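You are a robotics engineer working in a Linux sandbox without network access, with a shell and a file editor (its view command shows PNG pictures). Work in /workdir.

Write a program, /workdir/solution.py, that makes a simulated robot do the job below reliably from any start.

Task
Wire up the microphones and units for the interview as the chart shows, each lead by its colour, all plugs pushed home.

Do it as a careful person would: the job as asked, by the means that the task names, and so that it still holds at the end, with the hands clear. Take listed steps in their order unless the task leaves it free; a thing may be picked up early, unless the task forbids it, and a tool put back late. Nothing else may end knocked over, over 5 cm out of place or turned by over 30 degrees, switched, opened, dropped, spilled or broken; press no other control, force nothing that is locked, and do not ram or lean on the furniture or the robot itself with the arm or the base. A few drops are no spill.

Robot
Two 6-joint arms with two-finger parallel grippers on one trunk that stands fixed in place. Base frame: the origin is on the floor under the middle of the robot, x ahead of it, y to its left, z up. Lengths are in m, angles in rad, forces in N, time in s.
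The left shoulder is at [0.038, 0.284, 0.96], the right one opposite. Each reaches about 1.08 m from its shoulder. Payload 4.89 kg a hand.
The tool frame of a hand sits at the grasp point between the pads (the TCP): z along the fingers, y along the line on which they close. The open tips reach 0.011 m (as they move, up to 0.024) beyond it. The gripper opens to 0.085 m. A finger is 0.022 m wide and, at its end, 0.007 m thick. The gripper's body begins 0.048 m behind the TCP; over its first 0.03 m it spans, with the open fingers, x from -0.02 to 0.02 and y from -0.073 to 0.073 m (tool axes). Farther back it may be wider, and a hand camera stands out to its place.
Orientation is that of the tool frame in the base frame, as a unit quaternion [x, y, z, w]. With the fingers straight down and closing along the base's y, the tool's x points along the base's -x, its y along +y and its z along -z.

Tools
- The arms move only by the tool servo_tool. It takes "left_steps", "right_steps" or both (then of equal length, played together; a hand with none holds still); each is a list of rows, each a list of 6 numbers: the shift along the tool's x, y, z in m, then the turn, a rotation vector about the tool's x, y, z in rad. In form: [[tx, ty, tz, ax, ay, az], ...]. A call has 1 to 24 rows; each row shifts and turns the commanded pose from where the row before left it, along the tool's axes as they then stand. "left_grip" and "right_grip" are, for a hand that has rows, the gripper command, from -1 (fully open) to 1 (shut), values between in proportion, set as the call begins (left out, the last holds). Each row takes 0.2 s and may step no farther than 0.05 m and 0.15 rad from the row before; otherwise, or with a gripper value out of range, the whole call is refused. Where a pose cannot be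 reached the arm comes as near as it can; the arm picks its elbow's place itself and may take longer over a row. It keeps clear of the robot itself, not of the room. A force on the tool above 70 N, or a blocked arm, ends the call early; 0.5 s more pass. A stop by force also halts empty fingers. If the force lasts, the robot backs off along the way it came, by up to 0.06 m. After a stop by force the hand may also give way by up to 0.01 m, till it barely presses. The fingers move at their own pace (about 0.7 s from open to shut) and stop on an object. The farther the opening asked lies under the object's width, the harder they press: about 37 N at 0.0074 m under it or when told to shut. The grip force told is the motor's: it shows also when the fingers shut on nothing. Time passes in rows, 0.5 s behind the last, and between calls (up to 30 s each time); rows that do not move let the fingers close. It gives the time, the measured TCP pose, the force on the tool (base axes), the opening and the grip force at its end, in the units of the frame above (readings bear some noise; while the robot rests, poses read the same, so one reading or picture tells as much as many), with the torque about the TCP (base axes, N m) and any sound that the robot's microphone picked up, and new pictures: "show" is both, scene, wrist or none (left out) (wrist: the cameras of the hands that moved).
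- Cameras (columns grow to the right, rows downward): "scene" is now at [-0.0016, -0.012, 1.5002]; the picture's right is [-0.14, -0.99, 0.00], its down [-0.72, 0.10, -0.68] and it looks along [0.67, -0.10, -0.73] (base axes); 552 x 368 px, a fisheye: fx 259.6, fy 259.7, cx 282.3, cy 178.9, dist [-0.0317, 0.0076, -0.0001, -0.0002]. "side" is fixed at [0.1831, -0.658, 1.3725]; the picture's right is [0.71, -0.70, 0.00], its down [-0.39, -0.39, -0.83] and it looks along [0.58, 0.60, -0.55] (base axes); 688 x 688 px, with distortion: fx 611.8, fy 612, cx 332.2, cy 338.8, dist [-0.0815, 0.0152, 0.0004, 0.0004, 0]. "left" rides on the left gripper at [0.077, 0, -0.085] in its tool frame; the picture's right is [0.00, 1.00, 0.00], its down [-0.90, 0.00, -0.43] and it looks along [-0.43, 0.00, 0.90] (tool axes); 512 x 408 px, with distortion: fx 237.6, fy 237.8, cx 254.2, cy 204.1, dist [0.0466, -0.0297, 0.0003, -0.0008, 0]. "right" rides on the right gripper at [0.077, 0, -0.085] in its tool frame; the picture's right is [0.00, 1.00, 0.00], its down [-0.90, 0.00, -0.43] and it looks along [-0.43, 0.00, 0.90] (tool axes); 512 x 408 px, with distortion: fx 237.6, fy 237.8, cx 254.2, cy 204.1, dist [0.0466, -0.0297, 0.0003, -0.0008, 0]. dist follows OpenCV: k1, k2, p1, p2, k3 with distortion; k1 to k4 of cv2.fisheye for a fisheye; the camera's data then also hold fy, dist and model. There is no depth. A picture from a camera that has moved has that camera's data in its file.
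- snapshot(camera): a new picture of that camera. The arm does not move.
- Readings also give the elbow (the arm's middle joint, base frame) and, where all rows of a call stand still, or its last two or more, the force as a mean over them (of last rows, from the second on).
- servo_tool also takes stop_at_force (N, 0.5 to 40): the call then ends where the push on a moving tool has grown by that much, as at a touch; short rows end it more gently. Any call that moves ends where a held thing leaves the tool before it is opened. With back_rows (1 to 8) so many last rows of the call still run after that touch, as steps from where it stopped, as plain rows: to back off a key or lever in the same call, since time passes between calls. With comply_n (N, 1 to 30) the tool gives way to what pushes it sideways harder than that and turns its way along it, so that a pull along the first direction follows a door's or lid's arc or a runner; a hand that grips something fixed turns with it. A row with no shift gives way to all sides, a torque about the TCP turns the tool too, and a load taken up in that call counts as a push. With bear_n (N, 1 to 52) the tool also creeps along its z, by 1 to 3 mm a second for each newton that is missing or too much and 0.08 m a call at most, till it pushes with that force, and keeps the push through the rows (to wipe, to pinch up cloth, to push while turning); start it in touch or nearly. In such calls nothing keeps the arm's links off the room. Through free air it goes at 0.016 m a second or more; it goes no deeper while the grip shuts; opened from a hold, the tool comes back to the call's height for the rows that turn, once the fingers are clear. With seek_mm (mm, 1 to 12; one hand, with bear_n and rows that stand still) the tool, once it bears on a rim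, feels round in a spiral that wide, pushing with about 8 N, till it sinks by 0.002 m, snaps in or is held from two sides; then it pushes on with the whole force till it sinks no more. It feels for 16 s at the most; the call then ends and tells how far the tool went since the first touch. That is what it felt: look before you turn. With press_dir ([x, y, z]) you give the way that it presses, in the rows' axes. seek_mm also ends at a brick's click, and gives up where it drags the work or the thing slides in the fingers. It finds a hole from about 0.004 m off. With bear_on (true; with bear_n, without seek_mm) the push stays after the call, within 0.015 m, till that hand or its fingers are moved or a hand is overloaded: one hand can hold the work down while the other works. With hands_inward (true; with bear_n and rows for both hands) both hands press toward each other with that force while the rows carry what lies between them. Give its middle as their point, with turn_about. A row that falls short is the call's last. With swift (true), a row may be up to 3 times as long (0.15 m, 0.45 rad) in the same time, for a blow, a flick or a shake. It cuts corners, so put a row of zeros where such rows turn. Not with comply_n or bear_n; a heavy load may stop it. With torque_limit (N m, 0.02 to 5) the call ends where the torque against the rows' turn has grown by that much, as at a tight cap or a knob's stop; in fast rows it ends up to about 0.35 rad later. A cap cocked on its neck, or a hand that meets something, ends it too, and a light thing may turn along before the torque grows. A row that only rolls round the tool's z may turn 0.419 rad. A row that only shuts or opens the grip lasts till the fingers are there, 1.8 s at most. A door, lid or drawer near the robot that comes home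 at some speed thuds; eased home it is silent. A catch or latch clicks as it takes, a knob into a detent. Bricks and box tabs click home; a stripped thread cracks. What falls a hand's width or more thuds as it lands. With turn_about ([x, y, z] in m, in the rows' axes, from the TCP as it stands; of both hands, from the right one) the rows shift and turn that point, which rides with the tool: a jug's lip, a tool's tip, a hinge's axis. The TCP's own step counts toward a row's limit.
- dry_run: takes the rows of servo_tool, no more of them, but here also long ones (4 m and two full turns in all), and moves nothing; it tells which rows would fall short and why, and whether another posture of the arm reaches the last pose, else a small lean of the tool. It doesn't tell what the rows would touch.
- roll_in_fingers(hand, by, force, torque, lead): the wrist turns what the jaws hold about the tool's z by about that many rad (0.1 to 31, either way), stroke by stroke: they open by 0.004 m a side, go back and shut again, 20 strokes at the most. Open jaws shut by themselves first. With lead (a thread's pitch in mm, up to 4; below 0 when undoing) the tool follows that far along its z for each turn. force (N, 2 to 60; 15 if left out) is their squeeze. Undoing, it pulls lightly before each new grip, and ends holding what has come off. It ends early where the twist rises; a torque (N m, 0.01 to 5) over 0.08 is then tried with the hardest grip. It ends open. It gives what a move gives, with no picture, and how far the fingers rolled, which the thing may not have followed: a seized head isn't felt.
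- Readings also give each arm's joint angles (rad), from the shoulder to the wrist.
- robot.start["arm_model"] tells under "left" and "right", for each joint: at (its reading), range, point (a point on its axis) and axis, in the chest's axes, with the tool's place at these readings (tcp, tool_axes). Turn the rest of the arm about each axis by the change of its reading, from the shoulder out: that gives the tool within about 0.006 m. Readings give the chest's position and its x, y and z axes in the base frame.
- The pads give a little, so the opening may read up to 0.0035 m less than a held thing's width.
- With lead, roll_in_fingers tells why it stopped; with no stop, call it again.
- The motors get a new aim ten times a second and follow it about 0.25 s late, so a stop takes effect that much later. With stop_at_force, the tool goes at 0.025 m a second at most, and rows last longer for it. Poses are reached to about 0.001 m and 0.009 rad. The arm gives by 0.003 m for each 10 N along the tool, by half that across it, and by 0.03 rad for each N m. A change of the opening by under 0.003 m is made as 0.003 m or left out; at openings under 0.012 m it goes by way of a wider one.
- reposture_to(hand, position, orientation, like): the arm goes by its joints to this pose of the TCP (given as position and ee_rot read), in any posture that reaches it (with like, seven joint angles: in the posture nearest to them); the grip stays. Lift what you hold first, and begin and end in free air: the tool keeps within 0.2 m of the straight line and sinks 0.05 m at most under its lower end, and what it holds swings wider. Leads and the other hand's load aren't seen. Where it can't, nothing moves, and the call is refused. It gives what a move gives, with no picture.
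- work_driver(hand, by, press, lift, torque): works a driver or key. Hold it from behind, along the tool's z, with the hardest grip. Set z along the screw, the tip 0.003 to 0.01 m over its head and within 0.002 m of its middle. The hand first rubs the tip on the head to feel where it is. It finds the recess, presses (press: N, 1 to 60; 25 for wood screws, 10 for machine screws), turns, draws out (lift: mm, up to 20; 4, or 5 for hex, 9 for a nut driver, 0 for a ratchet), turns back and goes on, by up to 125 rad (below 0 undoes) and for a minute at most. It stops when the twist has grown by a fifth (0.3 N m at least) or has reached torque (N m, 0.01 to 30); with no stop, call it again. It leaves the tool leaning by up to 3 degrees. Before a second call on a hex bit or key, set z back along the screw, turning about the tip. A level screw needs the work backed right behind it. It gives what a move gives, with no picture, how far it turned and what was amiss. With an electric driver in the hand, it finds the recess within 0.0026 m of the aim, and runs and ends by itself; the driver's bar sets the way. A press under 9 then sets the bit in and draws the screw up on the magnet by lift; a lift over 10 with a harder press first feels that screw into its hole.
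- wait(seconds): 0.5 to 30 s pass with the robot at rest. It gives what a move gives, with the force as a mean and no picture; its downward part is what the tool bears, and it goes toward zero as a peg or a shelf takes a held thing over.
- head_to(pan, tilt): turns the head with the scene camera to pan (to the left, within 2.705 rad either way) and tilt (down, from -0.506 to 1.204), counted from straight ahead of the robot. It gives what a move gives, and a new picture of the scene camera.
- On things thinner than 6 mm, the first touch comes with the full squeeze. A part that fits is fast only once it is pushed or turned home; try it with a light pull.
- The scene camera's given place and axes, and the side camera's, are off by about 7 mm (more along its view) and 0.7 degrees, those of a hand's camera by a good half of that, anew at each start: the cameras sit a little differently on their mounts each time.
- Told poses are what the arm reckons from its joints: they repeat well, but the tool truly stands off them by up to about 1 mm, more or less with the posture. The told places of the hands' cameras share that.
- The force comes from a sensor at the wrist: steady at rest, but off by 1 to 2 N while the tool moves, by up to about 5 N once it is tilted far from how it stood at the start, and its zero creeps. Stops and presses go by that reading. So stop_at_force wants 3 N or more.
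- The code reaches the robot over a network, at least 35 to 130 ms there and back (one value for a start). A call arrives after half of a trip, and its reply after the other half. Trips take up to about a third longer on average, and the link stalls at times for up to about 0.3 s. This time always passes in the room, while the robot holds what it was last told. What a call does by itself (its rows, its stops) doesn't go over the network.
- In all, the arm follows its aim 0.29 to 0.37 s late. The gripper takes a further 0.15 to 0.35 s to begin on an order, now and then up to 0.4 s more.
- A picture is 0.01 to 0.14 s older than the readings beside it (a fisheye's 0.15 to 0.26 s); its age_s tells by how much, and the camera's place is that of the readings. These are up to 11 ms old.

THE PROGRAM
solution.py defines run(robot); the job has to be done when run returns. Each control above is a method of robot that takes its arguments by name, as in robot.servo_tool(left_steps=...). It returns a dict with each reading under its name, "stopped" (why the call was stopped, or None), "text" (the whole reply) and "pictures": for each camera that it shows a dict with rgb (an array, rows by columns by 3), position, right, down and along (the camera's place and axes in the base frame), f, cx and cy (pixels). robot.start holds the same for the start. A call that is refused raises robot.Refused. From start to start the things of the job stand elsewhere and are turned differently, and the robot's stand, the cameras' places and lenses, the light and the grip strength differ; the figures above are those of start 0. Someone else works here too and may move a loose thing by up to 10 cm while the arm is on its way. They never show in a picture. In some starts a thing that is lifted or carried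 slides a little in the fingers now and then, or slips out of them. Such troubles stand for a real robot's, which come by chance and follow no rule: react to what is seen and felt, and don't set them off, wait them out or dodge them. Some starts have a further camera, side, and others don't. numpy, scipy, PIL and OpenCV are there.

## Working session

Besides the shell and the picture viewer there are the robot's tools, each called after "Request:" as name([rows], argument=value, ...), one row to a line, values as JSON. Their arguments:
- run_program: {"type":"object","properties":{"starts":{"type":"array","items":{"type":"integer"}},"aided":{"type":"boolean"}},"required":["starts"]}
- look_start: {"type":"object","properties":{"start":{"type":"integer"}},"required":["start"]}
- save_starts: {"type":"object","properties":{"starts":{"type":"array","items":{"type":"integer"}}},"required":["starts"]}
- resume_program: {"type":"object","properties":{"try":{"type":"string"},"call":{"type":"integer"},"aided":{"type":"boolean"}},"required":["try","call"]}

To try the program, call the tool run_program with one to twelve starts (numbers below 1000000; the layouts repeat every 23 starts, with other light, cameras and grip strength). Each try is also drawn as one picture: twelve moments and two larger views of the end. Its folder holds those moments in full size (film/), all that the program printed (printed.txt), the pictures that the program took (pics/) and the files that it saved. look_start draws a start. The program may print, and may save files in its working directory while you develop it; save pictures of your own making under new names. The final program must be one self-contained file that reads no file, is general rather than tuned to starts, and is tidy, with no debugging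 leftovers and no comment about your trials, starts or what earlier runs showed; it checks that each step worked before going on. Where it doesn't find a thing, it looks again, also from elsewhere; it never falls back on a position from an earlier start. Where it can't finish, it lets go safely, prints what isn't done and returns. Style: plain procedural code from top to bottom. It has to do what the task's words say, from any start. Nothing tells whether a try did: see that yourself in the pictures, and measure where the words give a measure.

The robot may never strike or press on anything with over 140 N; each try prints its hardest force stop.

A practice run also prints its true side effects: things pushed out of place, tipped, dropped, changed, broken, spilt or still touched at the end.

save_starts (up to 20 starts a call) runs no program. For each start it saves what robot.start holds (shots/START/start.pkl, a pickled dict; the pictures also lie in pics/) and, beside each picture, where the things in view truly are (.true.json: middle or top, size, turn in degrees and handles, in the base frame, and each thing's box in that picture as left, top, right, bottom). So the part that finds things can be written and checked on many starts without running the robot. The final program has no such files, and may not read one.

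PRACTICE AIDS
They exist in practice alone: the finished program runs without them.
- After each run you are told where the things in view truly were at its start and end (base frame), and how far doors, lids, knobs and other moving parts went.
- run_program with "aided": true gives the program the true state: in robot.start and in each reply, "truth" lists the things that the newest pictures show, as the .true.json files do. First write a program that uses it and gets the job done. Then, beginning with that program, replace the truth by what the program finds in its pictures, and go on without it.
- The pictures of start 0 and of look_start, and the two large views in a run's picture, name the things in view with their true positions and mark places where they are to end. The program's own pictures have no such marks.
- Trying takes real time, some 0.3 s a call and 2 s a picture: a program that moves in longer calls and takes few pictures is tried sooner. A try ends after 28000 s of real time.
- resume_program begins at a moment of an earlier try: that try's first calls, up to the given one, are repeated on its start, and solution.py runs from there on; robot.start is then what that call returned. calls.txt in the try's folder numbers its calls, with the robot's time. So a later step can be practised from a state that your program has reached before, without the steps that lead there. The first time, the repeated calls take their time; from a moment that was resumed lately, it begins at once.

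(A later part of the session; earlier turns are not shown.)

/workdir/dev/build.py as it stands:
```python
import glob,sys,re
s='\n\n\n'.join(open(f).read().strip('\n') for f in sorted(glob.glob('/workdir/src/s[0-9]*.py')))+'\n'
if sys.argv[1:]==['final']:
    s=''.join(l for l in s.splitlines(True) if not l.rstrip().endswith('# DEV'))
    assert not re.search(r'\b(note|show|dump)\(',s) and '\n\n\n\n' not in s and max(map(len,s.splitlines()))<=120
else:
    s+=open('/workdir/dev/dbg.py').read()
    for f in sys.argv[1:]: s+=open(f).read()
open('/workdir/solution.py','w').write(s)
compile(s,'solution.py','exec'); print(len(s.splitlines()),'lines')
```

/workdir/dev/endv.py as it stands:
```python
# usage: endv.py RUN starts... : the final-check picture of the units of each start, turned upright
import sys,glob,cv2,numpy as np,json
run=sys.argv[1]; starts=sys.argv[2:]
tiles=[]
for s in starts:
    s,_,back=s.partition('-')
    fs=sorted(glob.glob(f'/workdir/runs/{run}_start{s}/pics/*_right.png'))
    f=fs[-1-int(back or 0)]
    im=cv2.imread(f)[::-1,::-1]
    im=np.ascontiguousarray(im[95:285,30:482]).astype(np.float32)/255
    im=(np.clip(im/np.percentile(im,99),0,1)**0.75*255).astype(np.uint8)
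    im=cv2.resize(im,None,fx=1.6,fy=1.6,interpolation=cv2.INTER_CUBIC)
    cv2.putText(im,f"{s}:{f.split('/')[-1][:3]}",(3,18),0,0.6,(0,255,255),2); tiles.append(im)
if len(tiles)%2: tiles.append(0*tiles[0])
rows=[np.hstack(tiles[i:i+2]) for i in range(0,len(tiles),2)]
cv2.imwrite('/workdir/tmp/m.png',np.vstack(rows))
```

View /workdir/tmp/m.png

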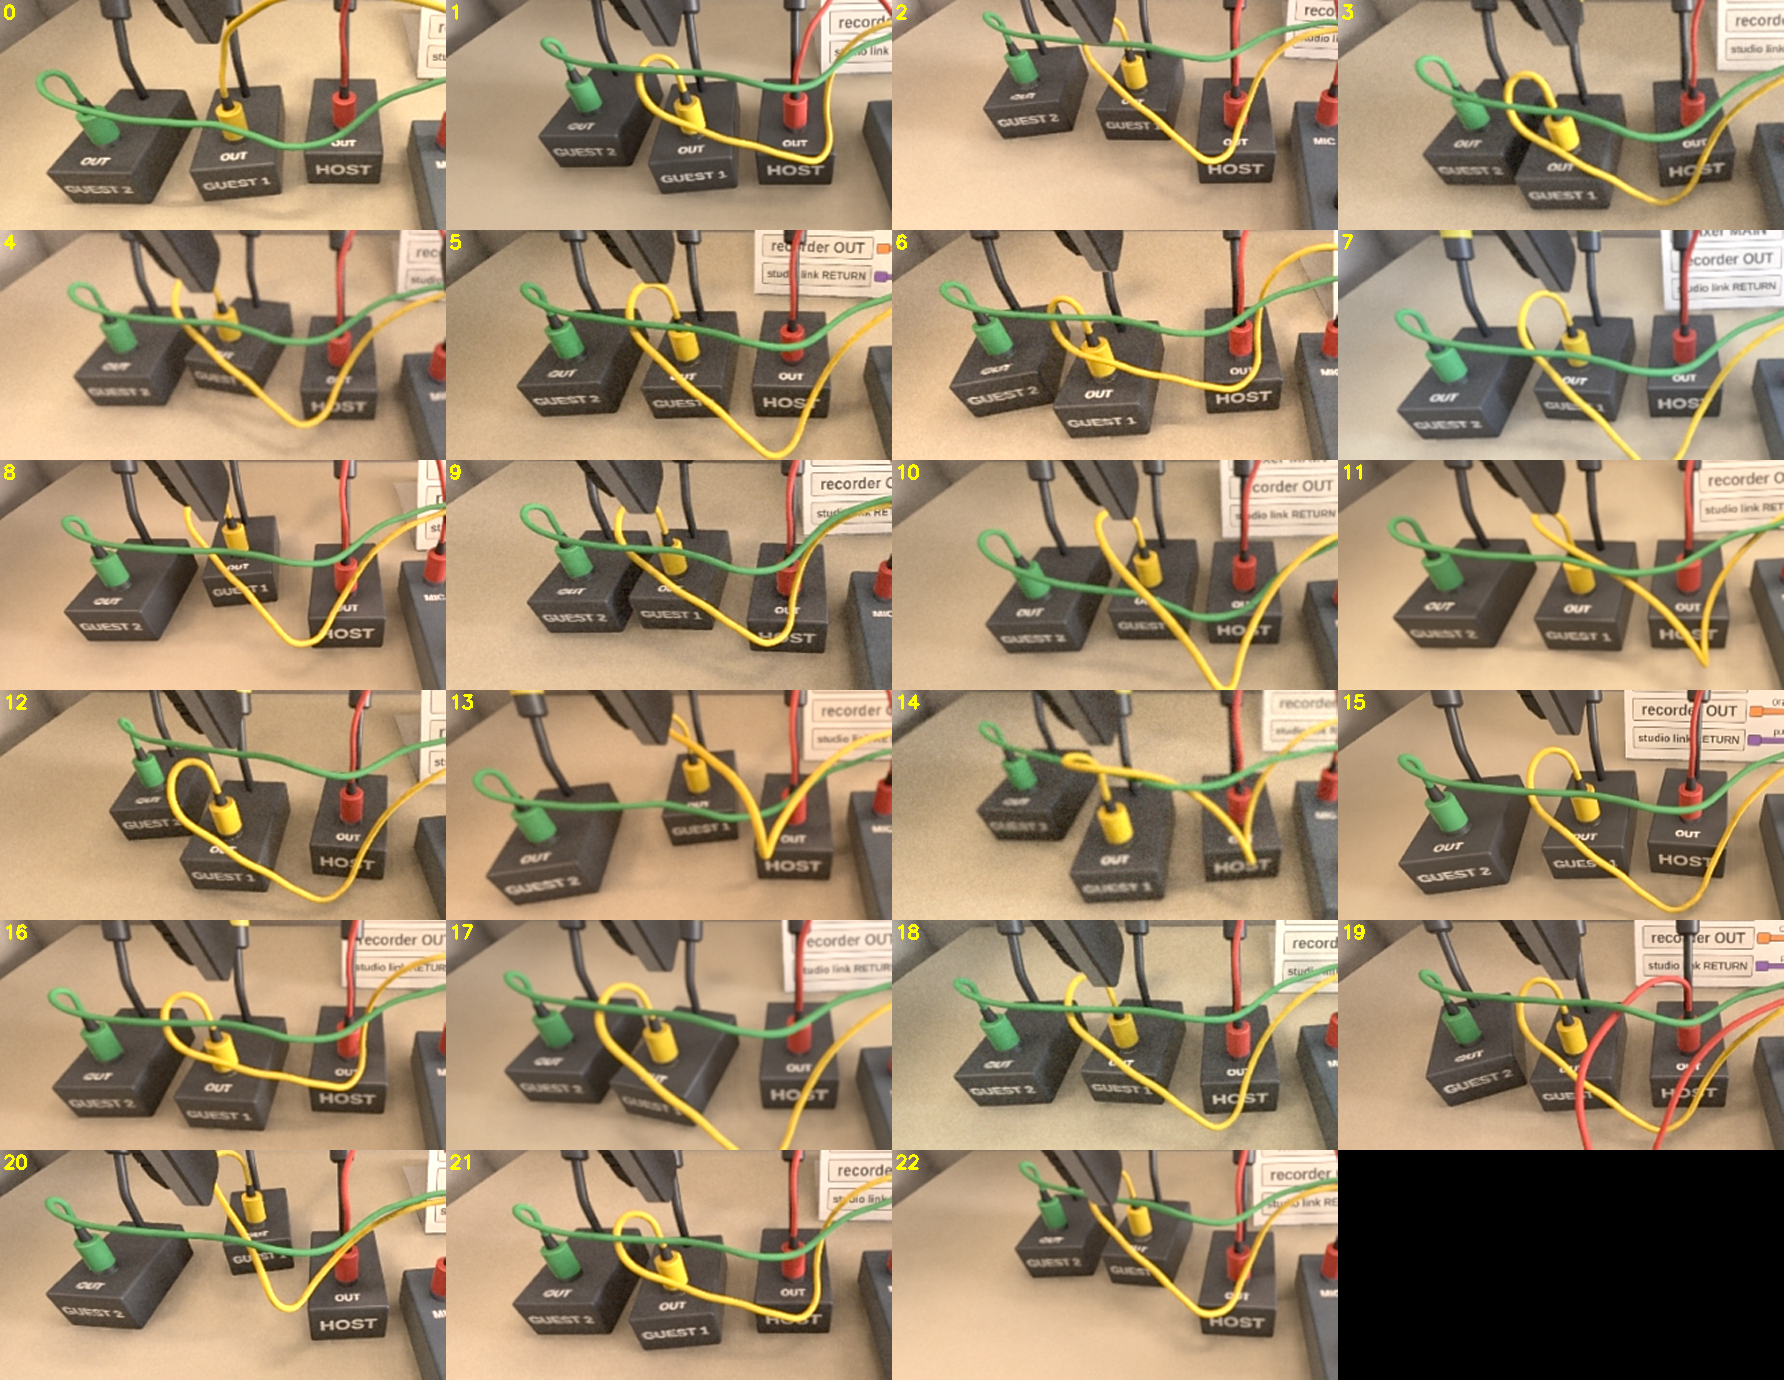

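```bash
cd /workdir && python3 dev/build.py final && cp solution.py old/final_v7.py && grep -n -i -E "start[0-9 ]|trial|earlier|debug|DEV|open\(|pickle|truth|runs?/|TODO|try [0-9]" solution.py | head -20; grep -n "print(" solution.py; python3 -m pyflakes solution.py 2>&1 | head; python3 - <<'EOF'
import ast,re
src=open('/workdir/solution.py').read()
t=ast.parse(src)
names=[n.name for n in t.body if isinstance(n,ast.FunctionDef)]
consts=[x.id for n in t.body if isinstance(n,ast.Assign) for tg in n.targets for x in ast.walk(tg) if isinstance(x,ast.Name)]
print('unused:',[n for n in names+consts if len(re.findall(r'\b'+n+r'\b',src))<2])
print(len(names),'functions; longest',sorted((n.end_lineno-n.lineno,n.name) for n in t.body if isinstance(n,ast.FunctionDef))[-4:])
import random
random.seed(7)
for group in ([3,5,6,9,10,11,15,17,18,19,21,1],[0,2,4,7,8,12,13,14,16,20,22,1]):
    print([23*random.randrange(100,43000)+k for k in group])
EOF
cat src/s4_plugs.py | grep -v '# DEV$' | grep -n -E '"""|#' | cut -c1-170 | head -60
```

```text
1726 lines
481:        for earlier in patterns:
482:            pattern = pattern - earlier * (pattern * earlier).sum()
607:    start = np.r_[shoulder - MIDDLE * direction, yaw_of(direction), -np.arcsin(direction[2])]
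1146:    """Poses a few centimetres apart that follow the start on the straight way to the end."""
415:def match_print(views, mount, z):
448:        points, rows = match_print(views, mount, z)
1703:        print("Not done: the mixer was not found, so nothing is wired.")
1726:            print(f"Not done: the {colour} lead is not in {box} {label}.")
python3.13: No module named pyflakes
unused: []
130 functions; longest [(33, 'marks_score'), (34, 'plan_resting'), (35, 'plan_grasps'), (44, 'find_plugs')]
[490409, 229683, 597431, 983466, 75082, 111492, 810052, 144181, 553513, 880758, 89744, 767166]
[325910, 58813, 131840, 655944, 632623, 107606, 365069, 139026, 832915, 642203, 91401, 854612]
2:# ---------------------------------------------------------------- plugs
4:# The gloss on a microphone plug's nose shifts its edges: what that adds to a fit in the hand (see moved_in_hand).
13:    """Maximise a score that takes many parameter rows at once, by narrowing a random cloud."""
28:    """Pixels of spots (along the axis, across the view, toward the camera) on many plug poses."""
39:    """How well plug poses agree with the colours in the views: near 1 for a clear plug."""
61:    """Edges of a plug: for each, its spots, the way across it, and its weight."""
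76:    """How much contrast lies along the edges of plug poses, whatever its colour: from 0 to 1."""
94:    """Settle a plug's pose on the views; one that lies flat on the table or on a box is told as such."""
143:    """A plug as rods (end, end, radius)."""
152:    """The view with the pixels of these rods counted as hidden."""
168:    """The loose plugs of a colour that the views show, the clearest first."""
215:    """How clearly the best of the views shows a plug of the colour standing upright at the point."""
226:    """How surely a lead lies at each of the points, from 0 to 1: it must show there in nearly every view."""
238:    """Points along the cord behind a plug, as far as the views show it."""
265:    """A held plug after it slid along itself, toward the camera, tipped in the pads and shifted sideways."""
274:    """How sharply the cross edges and the tip of a plug that is close to the camera show at these poses."""
310:    """How the plug now sits in the fingers, given how it was thought to; None if it is not seen there."""
```

Request:
run_program(starts=[490409,229683,597431,983466,75082,111492,810052,144181,553513,880758,89744,767166])

```text
start 490409: the program ran to its end; ended at 700 s after 357 calls; force stops 0; side effects: none; picture: runs/017_start490409/film.png
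truly, at the start (base frame, m): red patch lead middle [0.805, 0.339, 0.744]; red microphone plug middle [0.786, 0.196, 0.75], turned 180.0 degrees; red microphone plug middle [0.824, 0.196, 0.75], turned 0.0 degrees; yellow patch lead middle [0.735, 0.338, 0.744]; yellow microphone plug middle [0.718, 0.196, 0.75], turned 0.0 degrees; yellow microphone plug middle [0.752, 0.196, 0.75], turned -180.0 degrees; green patch lead middle [0.672, 0.372, 0.744]; green microphone plug middle [0.647, 0.231, 0.75], turned -4.0 degrees; green microphone plug middle [0.678, 0.229, 0.75], turned 176.0 degrees; blue patch lead middle [0.805, -0.329, 0.743]; blue jack plug middle [0.787, -0.192, 0.747], turned 0.0 degrees; blue jack plug middle [0.823, -0.192, 0.747], turned 179.0 degrees; white patch lead middle [0.74, -0.32, 0.743]; white jack plug middle [0.716, -0.184, 0.747], turned -178.0 degrees; white jack plug middle [0.751, -0.182, 0.747], turned 3.0 degrees; orange patch lead middle [0.641, -0.309, 0.743]
truly, at the end (base frame, m): red patch lead middle [0.936, 0.154, 0.922]; red microphone plug middle [0.871, 0.12, 0.801], turned 125.0 degrees; red microphone plug middle [0.898, 0.205, 0.801], turned -156.0 degrees; yellow patch lead middle [0.864, 0.218, 0.816]; yellow microphone plug middle [0.872, 0.076, 0.8], turned 119.0 degrees; yellow microphone plug middle [0.873, 0.31, 0.8], turned 167.0 degrees; green patch lead middle [0.866, 0.227, 0.851]; green microphone plug middle [0.874, 0.032, 0.8], turned 131.0 degrees; green microphone plug middle [0.899, 0.396, 0.8], turned 166.0 degrees; blue patch lead middle [0.896, -0.112, 0.903]; blue jack plug middle [0.876, -0.013, 0.791], turned 34.0 degrees; blue jack plug middle [0.94, -0.191, 0.791], turned -8.0 degrees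; white patch lead middle [0.864, -0.171, 0.892]; white jack plug middle [0.878, -0.056, 0.791], turned 80.0 degrees; white jack plug middle [0.871, -0.287, 0.791], turned -6.0 degrees; orange patch lead middle [0.936, -0.364, 0.91]

start 229683: the program ran to its end; ended at 715 s after 354 calls; force stops 0; side effects: none; picture: runs/017_start229683/film.png
truly, at the start (base frame, m): red patch lead middle [0.805, 0.289, 0.744]; red microphone plug middle [0.786, 0.146, 0.75], turned 180.0 degrees; red microphone plug middle [0.824, 0.146, 0.75], turned 0.0 degrees; yellow patch lead middle [0.735, 0.288, 0.744]; yellow microphone plug middle [0.718, 0.146, 0.75], turned 0.0 degrees; yellow microphone plug middle [0.752, 0.146, 0.75], turned -180.0 degrees; green patch lead middle [0.628, 0.327, 0.744]; green microphone plug middle [0.634, 0.184, 0.75], turned 8.0 degrees; green microphone plug middle [0.664, 0.188, 0.75], turned -172.0 degrees; blue patch lead middle [0.808, -0.392, 0.743]; blue jack plug middle [0.79, -0.255, 0.747], turned 0.0 degrees; blue jack plug middle [0.825, -0.255, 0.747], turned 179.0 degrees; white patch lead middle [0.727, -0.406, 0.743]; white jack plug middle [0.712, -0.268, 0.747], turned 178.0 degrees; white jack plug middle [0.747, -0.269, 0.747], turned -1.0 degrees; orange patch lead middle [0.647, -0.387, 0.743]
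truly, at the end (base frame, m): red patch lead middle [0.936, 0.109, 0.919]; red microphone plug middle [0.875, 0.062, 0.8], turned 123.0 degrees; red microphone plug middle [0.889, 0.16, 0.8], turned -156.0 degrees; yellow patch lead middle [0.859, 0.166, 0.82]; yellow microphone plug middle [0.876, 0.018, 0.8], turned 124.0 degrees; yellow microphone plug middle [0.891, 0.253, 0.8], turned 170.0 degrees; green patch lead middle [0.867, 0.175, 0.855]; green microphone plug middle [0.878, -0.026, 0.8], turned 138.0 degrees; green microphone plug middle [0.896, 0.357, 0.8], turned 172.0 degrees; blue patch lead middle [0.916, -0.16, 0.902]; blue jack plug middle [0.88, -0.07, 0.791], turned 75.0 degrees; blue jack plug middle [0.891, -0.248, 0.791], turned 10.0 degrees; white patch lead middle [0.869, -0.253, 0.833]; white jack plug middle [0.881, -0.114, 0.791], turned 99.0 degrees; white jack plug middle [0.911, -0.348, 0.791], turned -9.0 degrees; orange patch lead middle [0.982, -0.428, 0.899]

start 597431: the program ran to its end; ended at 707 s after 372 calls; force stops 0; side effects: none; picture: runs/017_start597431/film.png
truly, at the start (base frame, m): red patch lead middle [0.805, 0.289, 0.744]; red microphone plug middle [0.786, 0.146, 0.75], turned 180.0 degrees; red microphone plug middle [0.824, 0.146, 0.75], turned 0.0 degrees; yellow patch lead middle [0.735, 0.288, 0.744]; yellow microphone plug middle [0.718, 0.146, 0.75], turned 0.0 degrees; yellow microphone plug middle [0.752, 0.146, 0.75], turned -180.0 degrees; green patch lead middle [0.655, 0.312, 0.744]; green microphone plug middle [0.632, 0.17, 0.75], turned -3.0 degrees; green microphone plug middle [0.663, 0.168, 0.75], turned 177.0 degrees; blue patch lead middle [0.805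, -0.379, 0.743]; blue jack plug middle [0.787, -0.242, 0.747], turned 0.0 degrees; blue jack plug middle [0.823, -0.242, 0.747], turned 179.0 degrees; white patch lead middle [0.724, -0.38, 0.743]; white jack plug middle [0.715, -0.242, 0.747], turned 176.0 degrees; white jack plug middle [0.75, -0.244, 0.747], turned -3.0 degrees; orange patch lead middle [0.642, -0.398, 0.743]
truly, at the end (base frame, m): red patch lead middle [0.958, 0.106, 0.914]; red microphone plug middle [0.893, 0.063, 0.8], turned 105.0 degrees; red microphone plug middle [0.896, 0.145, 0.8], turned -155.0 degrees; yellow patch lead middle [0.861, 0.167, 0.817]; yellow microphone plug middle [0.893, 0.02, 0.8], turned 116.0 degrees; yellow microphone plug middle [0.872, 0.26, 0.8], turned 179.0 degrees; green patch lead middle [0.88, 0.179, 0.856]; green microphone plug middle [0.893, -0.024, 0.8], turned 133.0 degrees; green microphone plug middle [0.9, 0.361, 0.8], turned 179.0 degrees; blue patch lead middle [0.94, -0.158, 0.888]; blue jack plug middle [0.893, -0.069, 0.791], turned 54.0 degrees; blue jack plug middle [0.889, -0.241, 0.791], turned -12.0 degrees; white patch lead middle [0.872, -0.248, 0.835]; white jack plug middle [0.893, -0.112, 0.791], turned 116.0 degrees; white jack plug middle [0.886, -0.347, 0.791], turned -4.0 degrees; orange patch lead middle [0.969, -0.409, 0.9]

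start 983466: the program ran to its end; ended at 715 s after 375 calls; force stops 0; side effects: none; picture: runs/017_start983466/film.png
truly, at the start (base frame, m): red patch lead middle [0.817, 0.339, 0.744]; red microphone plug middle [0.789, 0.197, 0.75], turned 176.0 degrees; red microphone plug middle [0.828, 0.195, 0.75], turned -4.0 degrees; yellow patch lead middle [0.735, 0.338, 0.744]; yellow microphone plug middle [0.718, 0.196, 0.75], turned 0.0 degrees; yellow microphone plug middle [0.752, 0.196, 0.75], turned -180.0 degrees; green patch lead middle [0.652, 0.387, 0.744]; green microphone plug middle [0.643, 0.244, 0.75], turned 3.0 degrees; green microphone plug middle [0.674, 0.245, 0.75], turned -177.0 degrees; blue patch lead middle [0.814, -0.343, 0.743]; blue jack plug middle [0.792, -0.21, 0.747], turned 10.0 degrees; blue jack plug middle [0.827, -0.204, 0.747], turned -171.0 degrees; white patch lead middle [0.727, -0.331, 0.743]; white jack plug middle [0.715, -0.193, 0.747], turned 177.0 degrees; white jack plug middle [0.75, -0.194, 0.747], turned -2.0 degrees; orange patch lead middle [0.642, -0.338, 0.743]
truly, at the end (base frame, m): red patch lead middle [0.965, 0.158, 0.908]; red microphone plug middle [0.896, 0.114, 0.801], turned 130.0 degrees; red microphone plug middle [0.899, 0.198, 0.8], turned -155.0 degrees; yellow patch lead middle [0.878, 0.215, 0.827]; yellow microphone plug middle [0.895, 0.07, 0.8], turned 101.0 degrees; yellow microphone plug middle [0.924, 0.303, 0.8], turned -168.0 degrees; green patch lead middle [0.888, 0.22, 0.85]; green microphone plug middle [0.895, 0.026, 0.8], turned 140.0 degrees; green microphone plug middle [0.92, 0.387, 0.8], turned 169.0 degrees; blue patch lead middle [0.927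, -0.103, 0.906]; blue jack plug middle [0.894, -0.018, 0.791], turned 64.0 degrees; blue jack plug middle [0.935, -0.193, 0.791], turned 4.0 degrees; white patch lead middle [0.879, -0.2, 0.828]; white jack plug middle [0.893, -0.062, 0.791], turned 140.0 degrees; white jack plug middle [0.896, -0.295, 0.791], turned -2.0 degrees; orange patch lead middle [0.963, -0.382, 0.895]

start 75082: the program ran to its end; ended at 849 s after 448 calls; force stops 0; side effects: none; picture: runs/017_start75082/film.png
truly, at the start (base frame, m): red patch lead middle [0.805, 0.289, 0.744]; red microphone plug middle [0.786, 0.146, 0.75], turned 180.0 degrees; red microphone plug middle [0.824, 0.146, 0.75], turned 0.0 degrees; yellow patch lead middle [0.735, 0.288, 0.744]; yellow microphone plug middle [0.718, 0.146, 0.75], turned 0.0 degrees; yellow microphone plug middle [0.752, 0.146, 0.75], turned -180.0 degrees; green patch lead middle [0.644, 0.283, 0.744]; green microphone plug middle [0.629, 0.14, 0.75], turned 0.0 degrees; green microphone plug middle [0.66, 0.14, 0.75], turned -180.0 degrees; blue patch lead middle [0.824, -0.392, 0.743]; blue jack plug middle [0.794, -0.258, 0.747], turned 6.0 degrees; blue jack plug middle [0.829, -0.255, 0.747], turned 8.0 degrees; white patch lead middle [0.726, -0.425, 0.743]; white jack plug middle [0.722, -0.287, 0.747], turned 174.0 degrees; white jack plug middle [0.757, -0.29, 0.747], turned -5.0 degrees; orange patch lead middle [0.62, -0.396, 0.743]
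truly, at the end (base frame, m): red patch lead middle [0.808, 0.119, 0.809]; red microphone plug middle [0.887, 0.16, 0.8], turned 179.0 degrees; red microphone plug middle [0.867, 0.072, 0.801], turned -11.0 degrees; yellow patch lead middle [0.845, 0.159, 0.83]; yellow microphone plug middle [0.871, 0.028, 0.8], turned 111.0 degrees; yellow microphone plug middle [0.893, 0.247, 0.8], turned -175.0 degrees; green patch lead middle [0.853, 0.183, 0.84]; green microphone plug middle [0.879, 0.345, 0.8], turned -180.0 degrees; green microphone plug middle [0.874, -0.016, 0.8], turned 17.0 degrees; blue patch lead middle [0.948, -0.14, 0.865]; blue jack plug middle [0.905, -0.242, 0.791], turned 8.0 degrees; blue jack plug middle [0.878, -0.06, 0.791], turned -54.0 degrees; white patch lead middle [0.858, -0.225, 0.879]; white jack plug middle [0.882, -0.103, 0.791], turned 81.0 degrees; white jack plug middle [0.876, -0.344, 0.791], turned -8.0 degrees; orange patch lead middle [0.963, -0.408, 0.909]

start 111492: the program ran to its end; ended at 766 s after 382 calls; force stops 0; side effects: none; picture: runs/017_start111492/film.png
truly, at the start (base frame, m): red patch lead middle [0.805, 0.189, 0.744]; red microphone plug middle [0.786, 0.046, 0.75], turned 180.0 degrees; red microphone plug middle [0.824, 0.046, 0.75], turned 0.0 degrees; yellow patch lead middle [0.735, 0.188, 0.744]; yellow microphone plug middle [0.718, 0.046, 0.75], turned 0.0 degrees; yellow microphone plug middle [0.752, 0.046, 0.75], turned -180.0 degrees; green patch lead middle [0.638, 0.193, 0.744]; green microphone plug middle [0.633, 0.049, 0.75], turned 4.0 degrees; green microphone plug middle [0.665, 0.051, 0.75], turned -176.0 degrees; blue patch lead middle [0.805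, -0.479, 0.743]; blue jack plug middle [0.787, -0.342, 0.747], turned 0.0 degrees; blue jack plug middle [0.823, -0.342, 0.747], turned 179.0 degrees; white patch lead middle [0.747, -0.519, 0.743]; white jack plug middle [0.718, -0.384, 0.747], turned -176.0 degrees; white jack plug middle [0.753, -0.381, 0.747], turned 5.0 degrees; orange patch lead middle [0.652, -0.505, 0.743]
truly, at the end (base frame, m): red patch lead middle [0.969, 0.026, 0.903]; red microphone plug middle [0.906, -0.032, 0.8], turned 125.0 degrees; red microphone plug middle [0.893, 0.06, 0.8], turned -155.0 degrees; yellow patch lead middle [0.887, 0.06, 0.833]; yellow microphone plug middle [0.91, -0.076, 0.8], turned 128.0 degrees; yellow microphone plug middle [0.891, 0.151, 0.8], turned 166.0 degrees; green patch lead middle [0.888, 0.084, 0.848]; green microphone plug middle [0.914, -0.119, 0.8], turned 143.0 degrees; green microphone plug middle [0.893, 0.265, 0.8], turned 169.0 degrees; blue patch lead middle [0.953, -0.263, 0.887]; blue jack plug middle [0.918, -0.164, 0.791], turned 62.0 degrees; blue jack plug middle [0.893, -0.345, 0.791], turned -11.0 degrees; white patch lead middle [0.899, -0.326, 0.893]; white jack plug middle [0.923, -0.207, 0.791], turned 100.0 degrees; white jack plug middle [0.879, -0.445, 0.791], turned -9.0 degrees; orange patch lead middle [0.948, -0.53, 0.892]

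start 810052: the program ran to its end; ended at 741 s after 365 calls; force stops 0; side effects: none; picture: runs/017_start810052/film.png
truly, at the start (base frame, m): red patch lead middle [0.81, 0.323, 0.744]; red microphone plug middle [0.789, 0.181, 0.75], turned 180.0 degrees; red microphone plug middle [0.828, 0.18, 0.75], turned 0.0 degrees; yellow patch lead middle [0.735, 0.288, 0.744]; yellow microphone plug middle [0.718, 0.146, 0.75], turned 0.0 degrees; yellow microphone plug middle [0.752, 0.146, 0.75], turned -180.0 degrees; green patch lead middle [0.693, 0.317, 0.745]; green microphone plug middle [0.636, 0.181, 0.75], turned 163.0 degrees; green microphone plug middle [0.673, 0.179, 0.75], turned 168.0 degrees; blue patch lead middle [0.798, -0.382, 0.743]; blue jack plug middle [0.789, -0.244, 0.747], turned -3.0 degrees; blue jack plug middle [0.824, -0.246, 0.747], turned 176.0 degrees; white patch lead middle [0.737, -0.364, 0.743]; white jack plug middle [0.714, -0.228, 0.747], turned -178.0 degrees; white jack plug middle [0.748, -0.226, 0.747], turned 3.0 degrees; orange patch lead middle [0.66, -0.405, 0.743]
truly, at the end (base frame, m): red patch lead middle [0.948, 0.124, 0.92]; red microphone plug middle [0.895, 0.07, 0.801], turned 105.0 degrees; red microphone plug middle [0.894, 0.169, 0.8], turned -165.0 degrees; yellow patch lead middle [0.865, 0.172, 0.819]; yellow microphone plug middle [0.895, 0.026, 0.8], turned 128.0 degrees; yellow microphone plug middle [0.891, 0.259, 0.8], turned 179.0 degrees; green patch lead middle [0.871, 0.183, 0.854]; green microphone plug middle [0.895, -0.018, 0.8], turned 136.0 degrees; green microphone plug middle [0.879, 0.367, 0.8], turned -178.0 degrees; blue patch lead middle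 [0.91, -0.161, 0.906]; blue jack plug middle [0.936, -0.244, 0.792], turned -12.0 degrees; blue jack plug middle [0.895, -0.062, 0.791], turned -59.0 degrees; white patch lead middle [0.895, -0.245, 0.831]; white jack plug middle [0.895, -0.106, 0.791], turned 81.0 degrees; white jack plug middle [0.885, -0.349, 0.791], turned 6.0 degrees; orange patch lead middle [0.969, -0.429, 0.895]

start 144181: the program ran to its end; ended at 691 s after 357 calls; force stops 0; side effects: none; picture: runs/017_start144181/film.png
truly, at the start (base frame, m): red patch lead middle [0.805, 0.389, 0.744]; red microphone plug middle [0.786, 0.246, 0.75], turned 180.0 degrees; red microphone plug middle [0.824, 0.246, 0.75], turned 0.0 degrees; yellow patch lead middle [0.735, 0.388, 0.744]; yellow microphone plug middle [0.718, 0.246, 0.75], turned 0.0 degrees; yellow microphone plug middle [0.752, 0.246, 0.75], turned -180.0 degrees; green patch lead middle [0.669, 0.416, 0.744]; green microphone plug middle [0.64, 0.275, 0.75], turned -6.0 degrees; green microphone plug middle [0.671, 0.272, 0.75], turned 174.0 degrees; blue patch lead middle [0.823, -0.287, 0.743]; blue jack plug middle [0.8, -0.151, 0.747], turned 2.0 degrees; blue jack plug middle [0.835, -0.15, 0.747], turned -179.0 degrees; white patch lead middle [0.74, -0.296, 0.743]; white jack plug middle [0.719, -0.16, 0.747], turned -179.0 degrees; white jack plug middle [0.754, -0.159, 0.747], turned 2.0 degrees; orange patch lead middle [0.657, -0.294, 0.743]
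truly, at the end (base frame, m): red patch lead middle [0.937, 0.196, 0.911]; red microphone plug middle [0.861, 0.166, 0.8], turned 130.0 degrees; red microphone plug middle [0.888, 0.249, 0.8], turned -154.0 degrees; yellow patch lead middle [0.853, 0.27, 0.819]; yellow microphone plug middle [0.865, 0.122, 0.8], turned 107.0 degrees; yellow microphone plug middle [0.876, 0.363, 0.8], turned 175.0 degrees; green patch lead middle [0.862, 0.279, 0.859]; green microphone plug middle [0.869, 0.078, 0.8], turned 138.0 degrees; green microphone plug middle [0.895, 0.462, 0.8], turned -179.0 degrees; blue patch lead middle [0.908, -0.056, 0.901]; blue jack plug middle [0.873, 0.034, 0.791], turned 61.0 degrees; blue jack plug middle [0.898, -0.149, 0.791], turned -11.0 degrees; white patch lead middle [0.869, -0.146, 0.834]; white jack plug middle [0.877, -0.01, 0.791], turned 119.0 degrees; white jack plug middle [0.89, -0.245, 0.791], turned -8.0 degrees; orange patch lead middle [0.966, -0.306, 0.912]

start 553513: the program ran to its end; ended at 808 s after 404 calls; force stops 0; side effects: none; picture: runs/017_start553513/film.png
truly, at the start (base frame, m): red patch lead middle [0.798, 0.3, 0.744]; red microphone plug middle [0.788, 0.156, 0.75], turned -176.0 degrees; red microphone plug middle [0.827, 0.159, 0.75], turned 4.0 degrees; yellow patch lead middle [0.735, 0.288, 0.744]; yellow microphone plug middle [0.718, 0.146, 0.75], turned 0.0 degrees; yellow microphone plug middle [0.752, 0.146, 0.75], turned -180.0 degrees; green patch lead middle [0.668, 0.324, 0.744]; green microphone plug middle [0.648, 0.181, 0.75], turned -2.0 degrees; green microphone plug middle [0.679, 0.18, 0.75], turned 178.0 degrees; blue patch lead middle [0.811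, -0.376, 0.743]; blue jack plug middle [0.796, -0.238, 0.747], turned -1.0 degrees; blue jack plug middle [0.832, -0.239, 0.747], turned 178.0 degrees; white patch lead middle [0.728, -0.433, 0.743]; white jack plug middle [0.726, -0.295, 0.747], turned 173.0 degrees; white jack plug middle [0.76, -0.299, 0.747], turned -6.0 degrees; orange patch lead middle [0.656, -0.395, 0.743]
truly, at the end (base frame, m): red patch lead middle [0.976, 0.126, 0.901]; red microphone plug middle [0.909, 0.07, 0.8], turned 123.0 degrees; red microphone plug middle [0.899, 0.159, 0.801], turned -160.0 degrees; yellow patch lead middle [0.9, 0.165, 0.834]; yellow microphone plug middle [0.913, 0.027, 0.8], turned 121.0 degrees; yellow microphone plug middle [0.912, 0.261, 0.8], turned 169.0 degrees; green patch lead middle [0.895, 0.184, 0.858]; green microphone plug middle [0.917, -0.017, 0.8], turned 153.0 degrees; green microphone plug middle [0.912, 0.369, 0.8], turned 169.0 degrees; blue patch lead middle [0.949, -0.155, 0.902]; blue jack plug middle [0.921, -0.061, 0.791], turned 58.0 degrees; blue jack plug middle [0.93, -0.246, 0.791], turned -8.0 degrees; white patch lead middle [0.887, -0.249, 0.824]; white jack plug middle [0.925, -0.105, 0.791], turned 73.0 degrees; white jack plug middle [0.875, -0.348, 0.791], turned -12.0 degrees; orange patch lead middle [0.947, -0.404, 0.914]

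start 880758: the program ran to its end; ended at 682 s after 360 calls; force stops 0; side effects: none; picture: runs/017_start880758/film.png
truly, at the start (base frame, m): red patch lead middle [0.805, 0.289, 0.744]; red microphone plug middle [0.786, 0.146, 0.75], turned 180.0 degrees; red microphone plug middle [0.824, 0.146, 0.75], turned 0.0 degrees; yellow patch lead middle [0.735, 0.288, 0.744]; yellow microphone plug middle [0.718, 0.146, 0.75], turned 0.0 degrees; yellow microphone plug middle [0.752, 0.146, 0.75], turned -180.0 degrees; green patch lead middle [0.653, 0.321, 0.744]; green microphone plug middle [0.647, 0.178, 0.75], turned 4.0 degrees; green microphone plug middle [0.678, 0.18, 0.75], turned -176.0 degrees; blue patch lead middle [0.805, -0.379, 0.743]; blue jack plug middle [0.787, -0.242, 0.747], turned 0.0 degrees; blue jack plug middle [0.823, -0.242, 0.747], turned 179.0 degrees; white patch lead middle [0.735, -0.379, 0.743]; white jack plug middle [0.718, -0.242, 0.747], turned 179.0 degrees; white jack plug middle [0.752, -0.242, 0.747], turned 0.0 degrees; orange patch lead middle [0.627, -0.361, 0.743]
truly, at the end (base frame, m): red patch lead middle [0.948, 0.11, 0.912]; red microphone plug middle [0.878, 0.068, 0.8], turned 124.0 degrees; red microphone plug middle [0.893, 0.16, 0.8], turned -151.0 degrees; yellow patch lead middle [0.865, 0.171, 0.821]; yellow microphone plug middle [0.88, 0.024, 0.8], turned 113.0 degrees; yellow microphone plug middle [0.892, 0.26, 0.8], turned 171.0 degrees; green patch lead middle [0.873, 0.18, 0.856]; green microphone plug middle [0.881, -0.02, 0.8], turned 140.0 degrees; green microphone plug middle [0.906, 0.361, 0.8], turned 176.0 degrees; blue patch lead middle [0.917,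 -0.152, 0.905]; blue jack plug middle [0.882, -0.064, 0.791], turned 78.0 degrees; blue jack plug middle [0.91, -0.241, 0.791], turned 9.0 degrees; white patch lead middle [0.86, -0.224, 0.887]; white jack plug middle [0.884, -0.108, 0.791], turned 137.0 degrees; white jack plug middle [0.873, -0.337, 0.791], turned 0.0 degrees; orange patch lead middle [0.947, -0.41, 0.901]

start 89744: the program ran to its end; ended at 699 s after 366 calls; force stops 0; side effects: none; picture: runs/017_start89744/film.png
truly, at the start (base frame, m): red patch lead middle [0.805, 0.289, 0.744]; red microphone plug middle [0.786, 0.146, 0.75], turned 180.0 degrees; red microphone plug middle [0.824, 0.146, 0.75], turned 0.0 degrees; yellow patch lead middle [0.735, 0.288, 0.744]; yellow microphone plug middle [0.718, 0.146, 0.75], turned 0.0 degrees; yellow microphone plug middle [0.752, 0.145, 0.75], turned -180.0 degrees; green patch lead middle [0.669, 0.323, 0.744]; green microphone plug middle [0.641, 0.182, 0.75], turned -14.0 degrees; green microphone plug middle [0.674, 0.181, 0.75], turned -1.0 degrees; blue patch lead middle [0.82, -0.385, 0.743]; blue jack plug middle [0.791, -0.255, 0.747], turned 15.0 degrees; blue jack plug middle [0.825, -0.246, 0.747], turned -166.0 degrees; white patch lead middle [0.735, -0.379, 0.743]; white jack plug middle [0.718, -0.242, 0.747], turned 179.0 degrees; white jack plug middle [0.752, -0.242, 0.747], turned 0.0 degrees; orange patch lead middle [0.645, -0.412, 0.743]
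truly, at the end (base frame, m): red patch lead middle [0.959, 0.119, 0.911]; red microphone plug middle [0.898, 0.065, 0.8], turned 123.0 degrees; red microphone plug middle [0.893, 0.16, 0.8], turned -154.0 degrees; yellow patch lead middle [0.884, 0.161, 0.834]; yellow microphone plug middle [0.9, 0.021, 0.8], turned 93.0 degrees; yellow microphone plug middle [0.879, 0.261, 0.8], turned 178.0 degrees; green patch lead middle [0.881, 0.179, 0.851]; green microphone plug middle [0.902, -0.023, 0.8], turned 126.0 degrees; green microphone plug middle [0.893, 0.36, 0.8], turned 174.0 degrees; blue patch lead middle [0.948, -0.153, 0.894]; blue jack plug middle [0.904, -0.067, 0.791], turned 59.0 degrees; blue jack plug middle [0.905, -0.238, 0.791], turned -3.0 degrees; white patch lead middle [0.895, -0.248, 0.832]; white jack plug middle [0.907, -0.111, 0.791], turned 105.0 degrees; white jack plug middle [0.883, -0.35, 0.791], turned 1.0 degrees; orange patch lead middle [0.957, -0.406, 0.915]

start 767166: the program ran to its end; ended at 729 s after 377 calls; force stops 0; side effects: none; picture: runs/017_start767166/film.png
truly, at the start (base frame, m): red patch lead middle [0.81, 0.356, 0.744]; red microphone plug middle [0.787, 0.213, 0.75], turned 179.0 degrees; red microphone plug middle [0.826, 0.212, 0.75], turned -1.0 degrees; yellow patch lead middle [0.735, 0.338, 0.744]; yellow microphone plug middle [0.718, 0.196, 0.75], turned 0.0 degrees; yellow microphone plug middle [0.752, 0.196, 0.75], turned -180.0 degrees; green patch lead middle [0.676, 0.388, 0.744]; green microphone plug middle [0.644, 0.248, 0.75], turned -7.0 degrees; green microphone plug middle [0.675, 0.245, 0.75], turned 173.0 degrees; blue patch lead middle [0.854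, -0.318, 0.774]; blue jack plug middle [0.806, -0.207, 0.747], turned -177.0 degrees; blue jack plug middle [0.839, -0.204, 0.747], turned 5.0 degrees; white patch lead middle [0.725, -0.369, 0.744]; white jack plug middle [0.715, -0.231, 0.747], turned 180.0 degrees; white jack plug middle [0.752, -0.232, 0.747], turned 175.0 degrees; orange patch lead middle [0.682, -0.373, 0.744]
truly, at the end (base frame, m): red patch lead middle [0.957, 0.174, 0.909]; red microphone plug middle [0.895, 0.118, 0.8], turned 130.0 degrees; red microphone plug middle [0.889, 0.217, 0.8], turned -154.0 degrees; yellow patch lead middle [0.861, 0.215, 0.824]; yellow microphone plug middle [0.9, 0.074, 0.8], turned 111.0 degrees; yellow microphone plug middle [0.882, 0.306, 0.8], turned 178.0 degrees; green patch lead middle [0.885, 0.228, 0.858]; green microphone plug middle [0.904, 0.03, 0.8], turned 140.0 degrees; green microphone plug middle [0.91, 0.407, 0.8], turned 178.0 degrees; blue patch lead middle [0.888, -0.1, 0.813]; blue jack plug middle [0.909, -0.014, 0.791], turned 122.0 degrees; blue jack plug middle [0.915, -0.204, 0.792], turned 11.0 degrees; white patch lead middle [0.886, -0.206, 0.86]; white jack plug middle [0.913, -0.058, 0.791], turned -162.0 degrees; white jack plug middle [0.874, -0.295, 0.791], turned 143.0 degrees; orange patch lead middle [0.904, -0.303, 0.859]
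```

```bash
cd /workdir; for d in runs/017_start*; do echo "$d: $(cat $d/printed.txt | head -3 | cut -c1-150) snaps=$(grep -c -i snap $d/calls.txt) pops=$(grep -c -i -w pop $d/calls.txt) thud=$(grep -c -i thud $d/calls.txt)"; done; sed -n 60,64p runs/017_start75082/calls.txt | cut -c1-300; ls runs/017_start75082; python3 dev/endv.py 017 490409 229683 597431 983466 75082 111492 810052 144181 553513 880758 89744 767166
```

```text
runs/017_start111492:  snaps=0 pops=0 thud=0
runs/017_start144181:  snaps=0 pops=0 thud=0
runs/017_start229683:  snaps=0 pops=0 thud=0
runs/017_start490409:  snaps=0 pops=0 thud=0
runs/017_start553513:  snaps=0 pops=0 thud=0
runs/017_start597431:  snaps=0 pops=0 thud=0
runs/017_start75082:  snaps=0 pops=0 thud=0
runs/017_start767166:  snaps=0 pops=0 thud=0
runs/017_start810052:  snaps=0 pops=0 thud=0
runs/017_start880758:  snaps=0 pops=0 thud=0
runs/017_start89744:  snaps=0 pops=0 thud=0
runs/017_start983466:  snaps=0 pops=0 thud=0
60 120.7 s servo_tool
61 124.3 s servo_tool
62 126.0 s servo_tool
63 128.8 s servo_tool
64 130.3 s servo_tool
calls.txt
film
film.png
pics
printed.txt
solution.py
```

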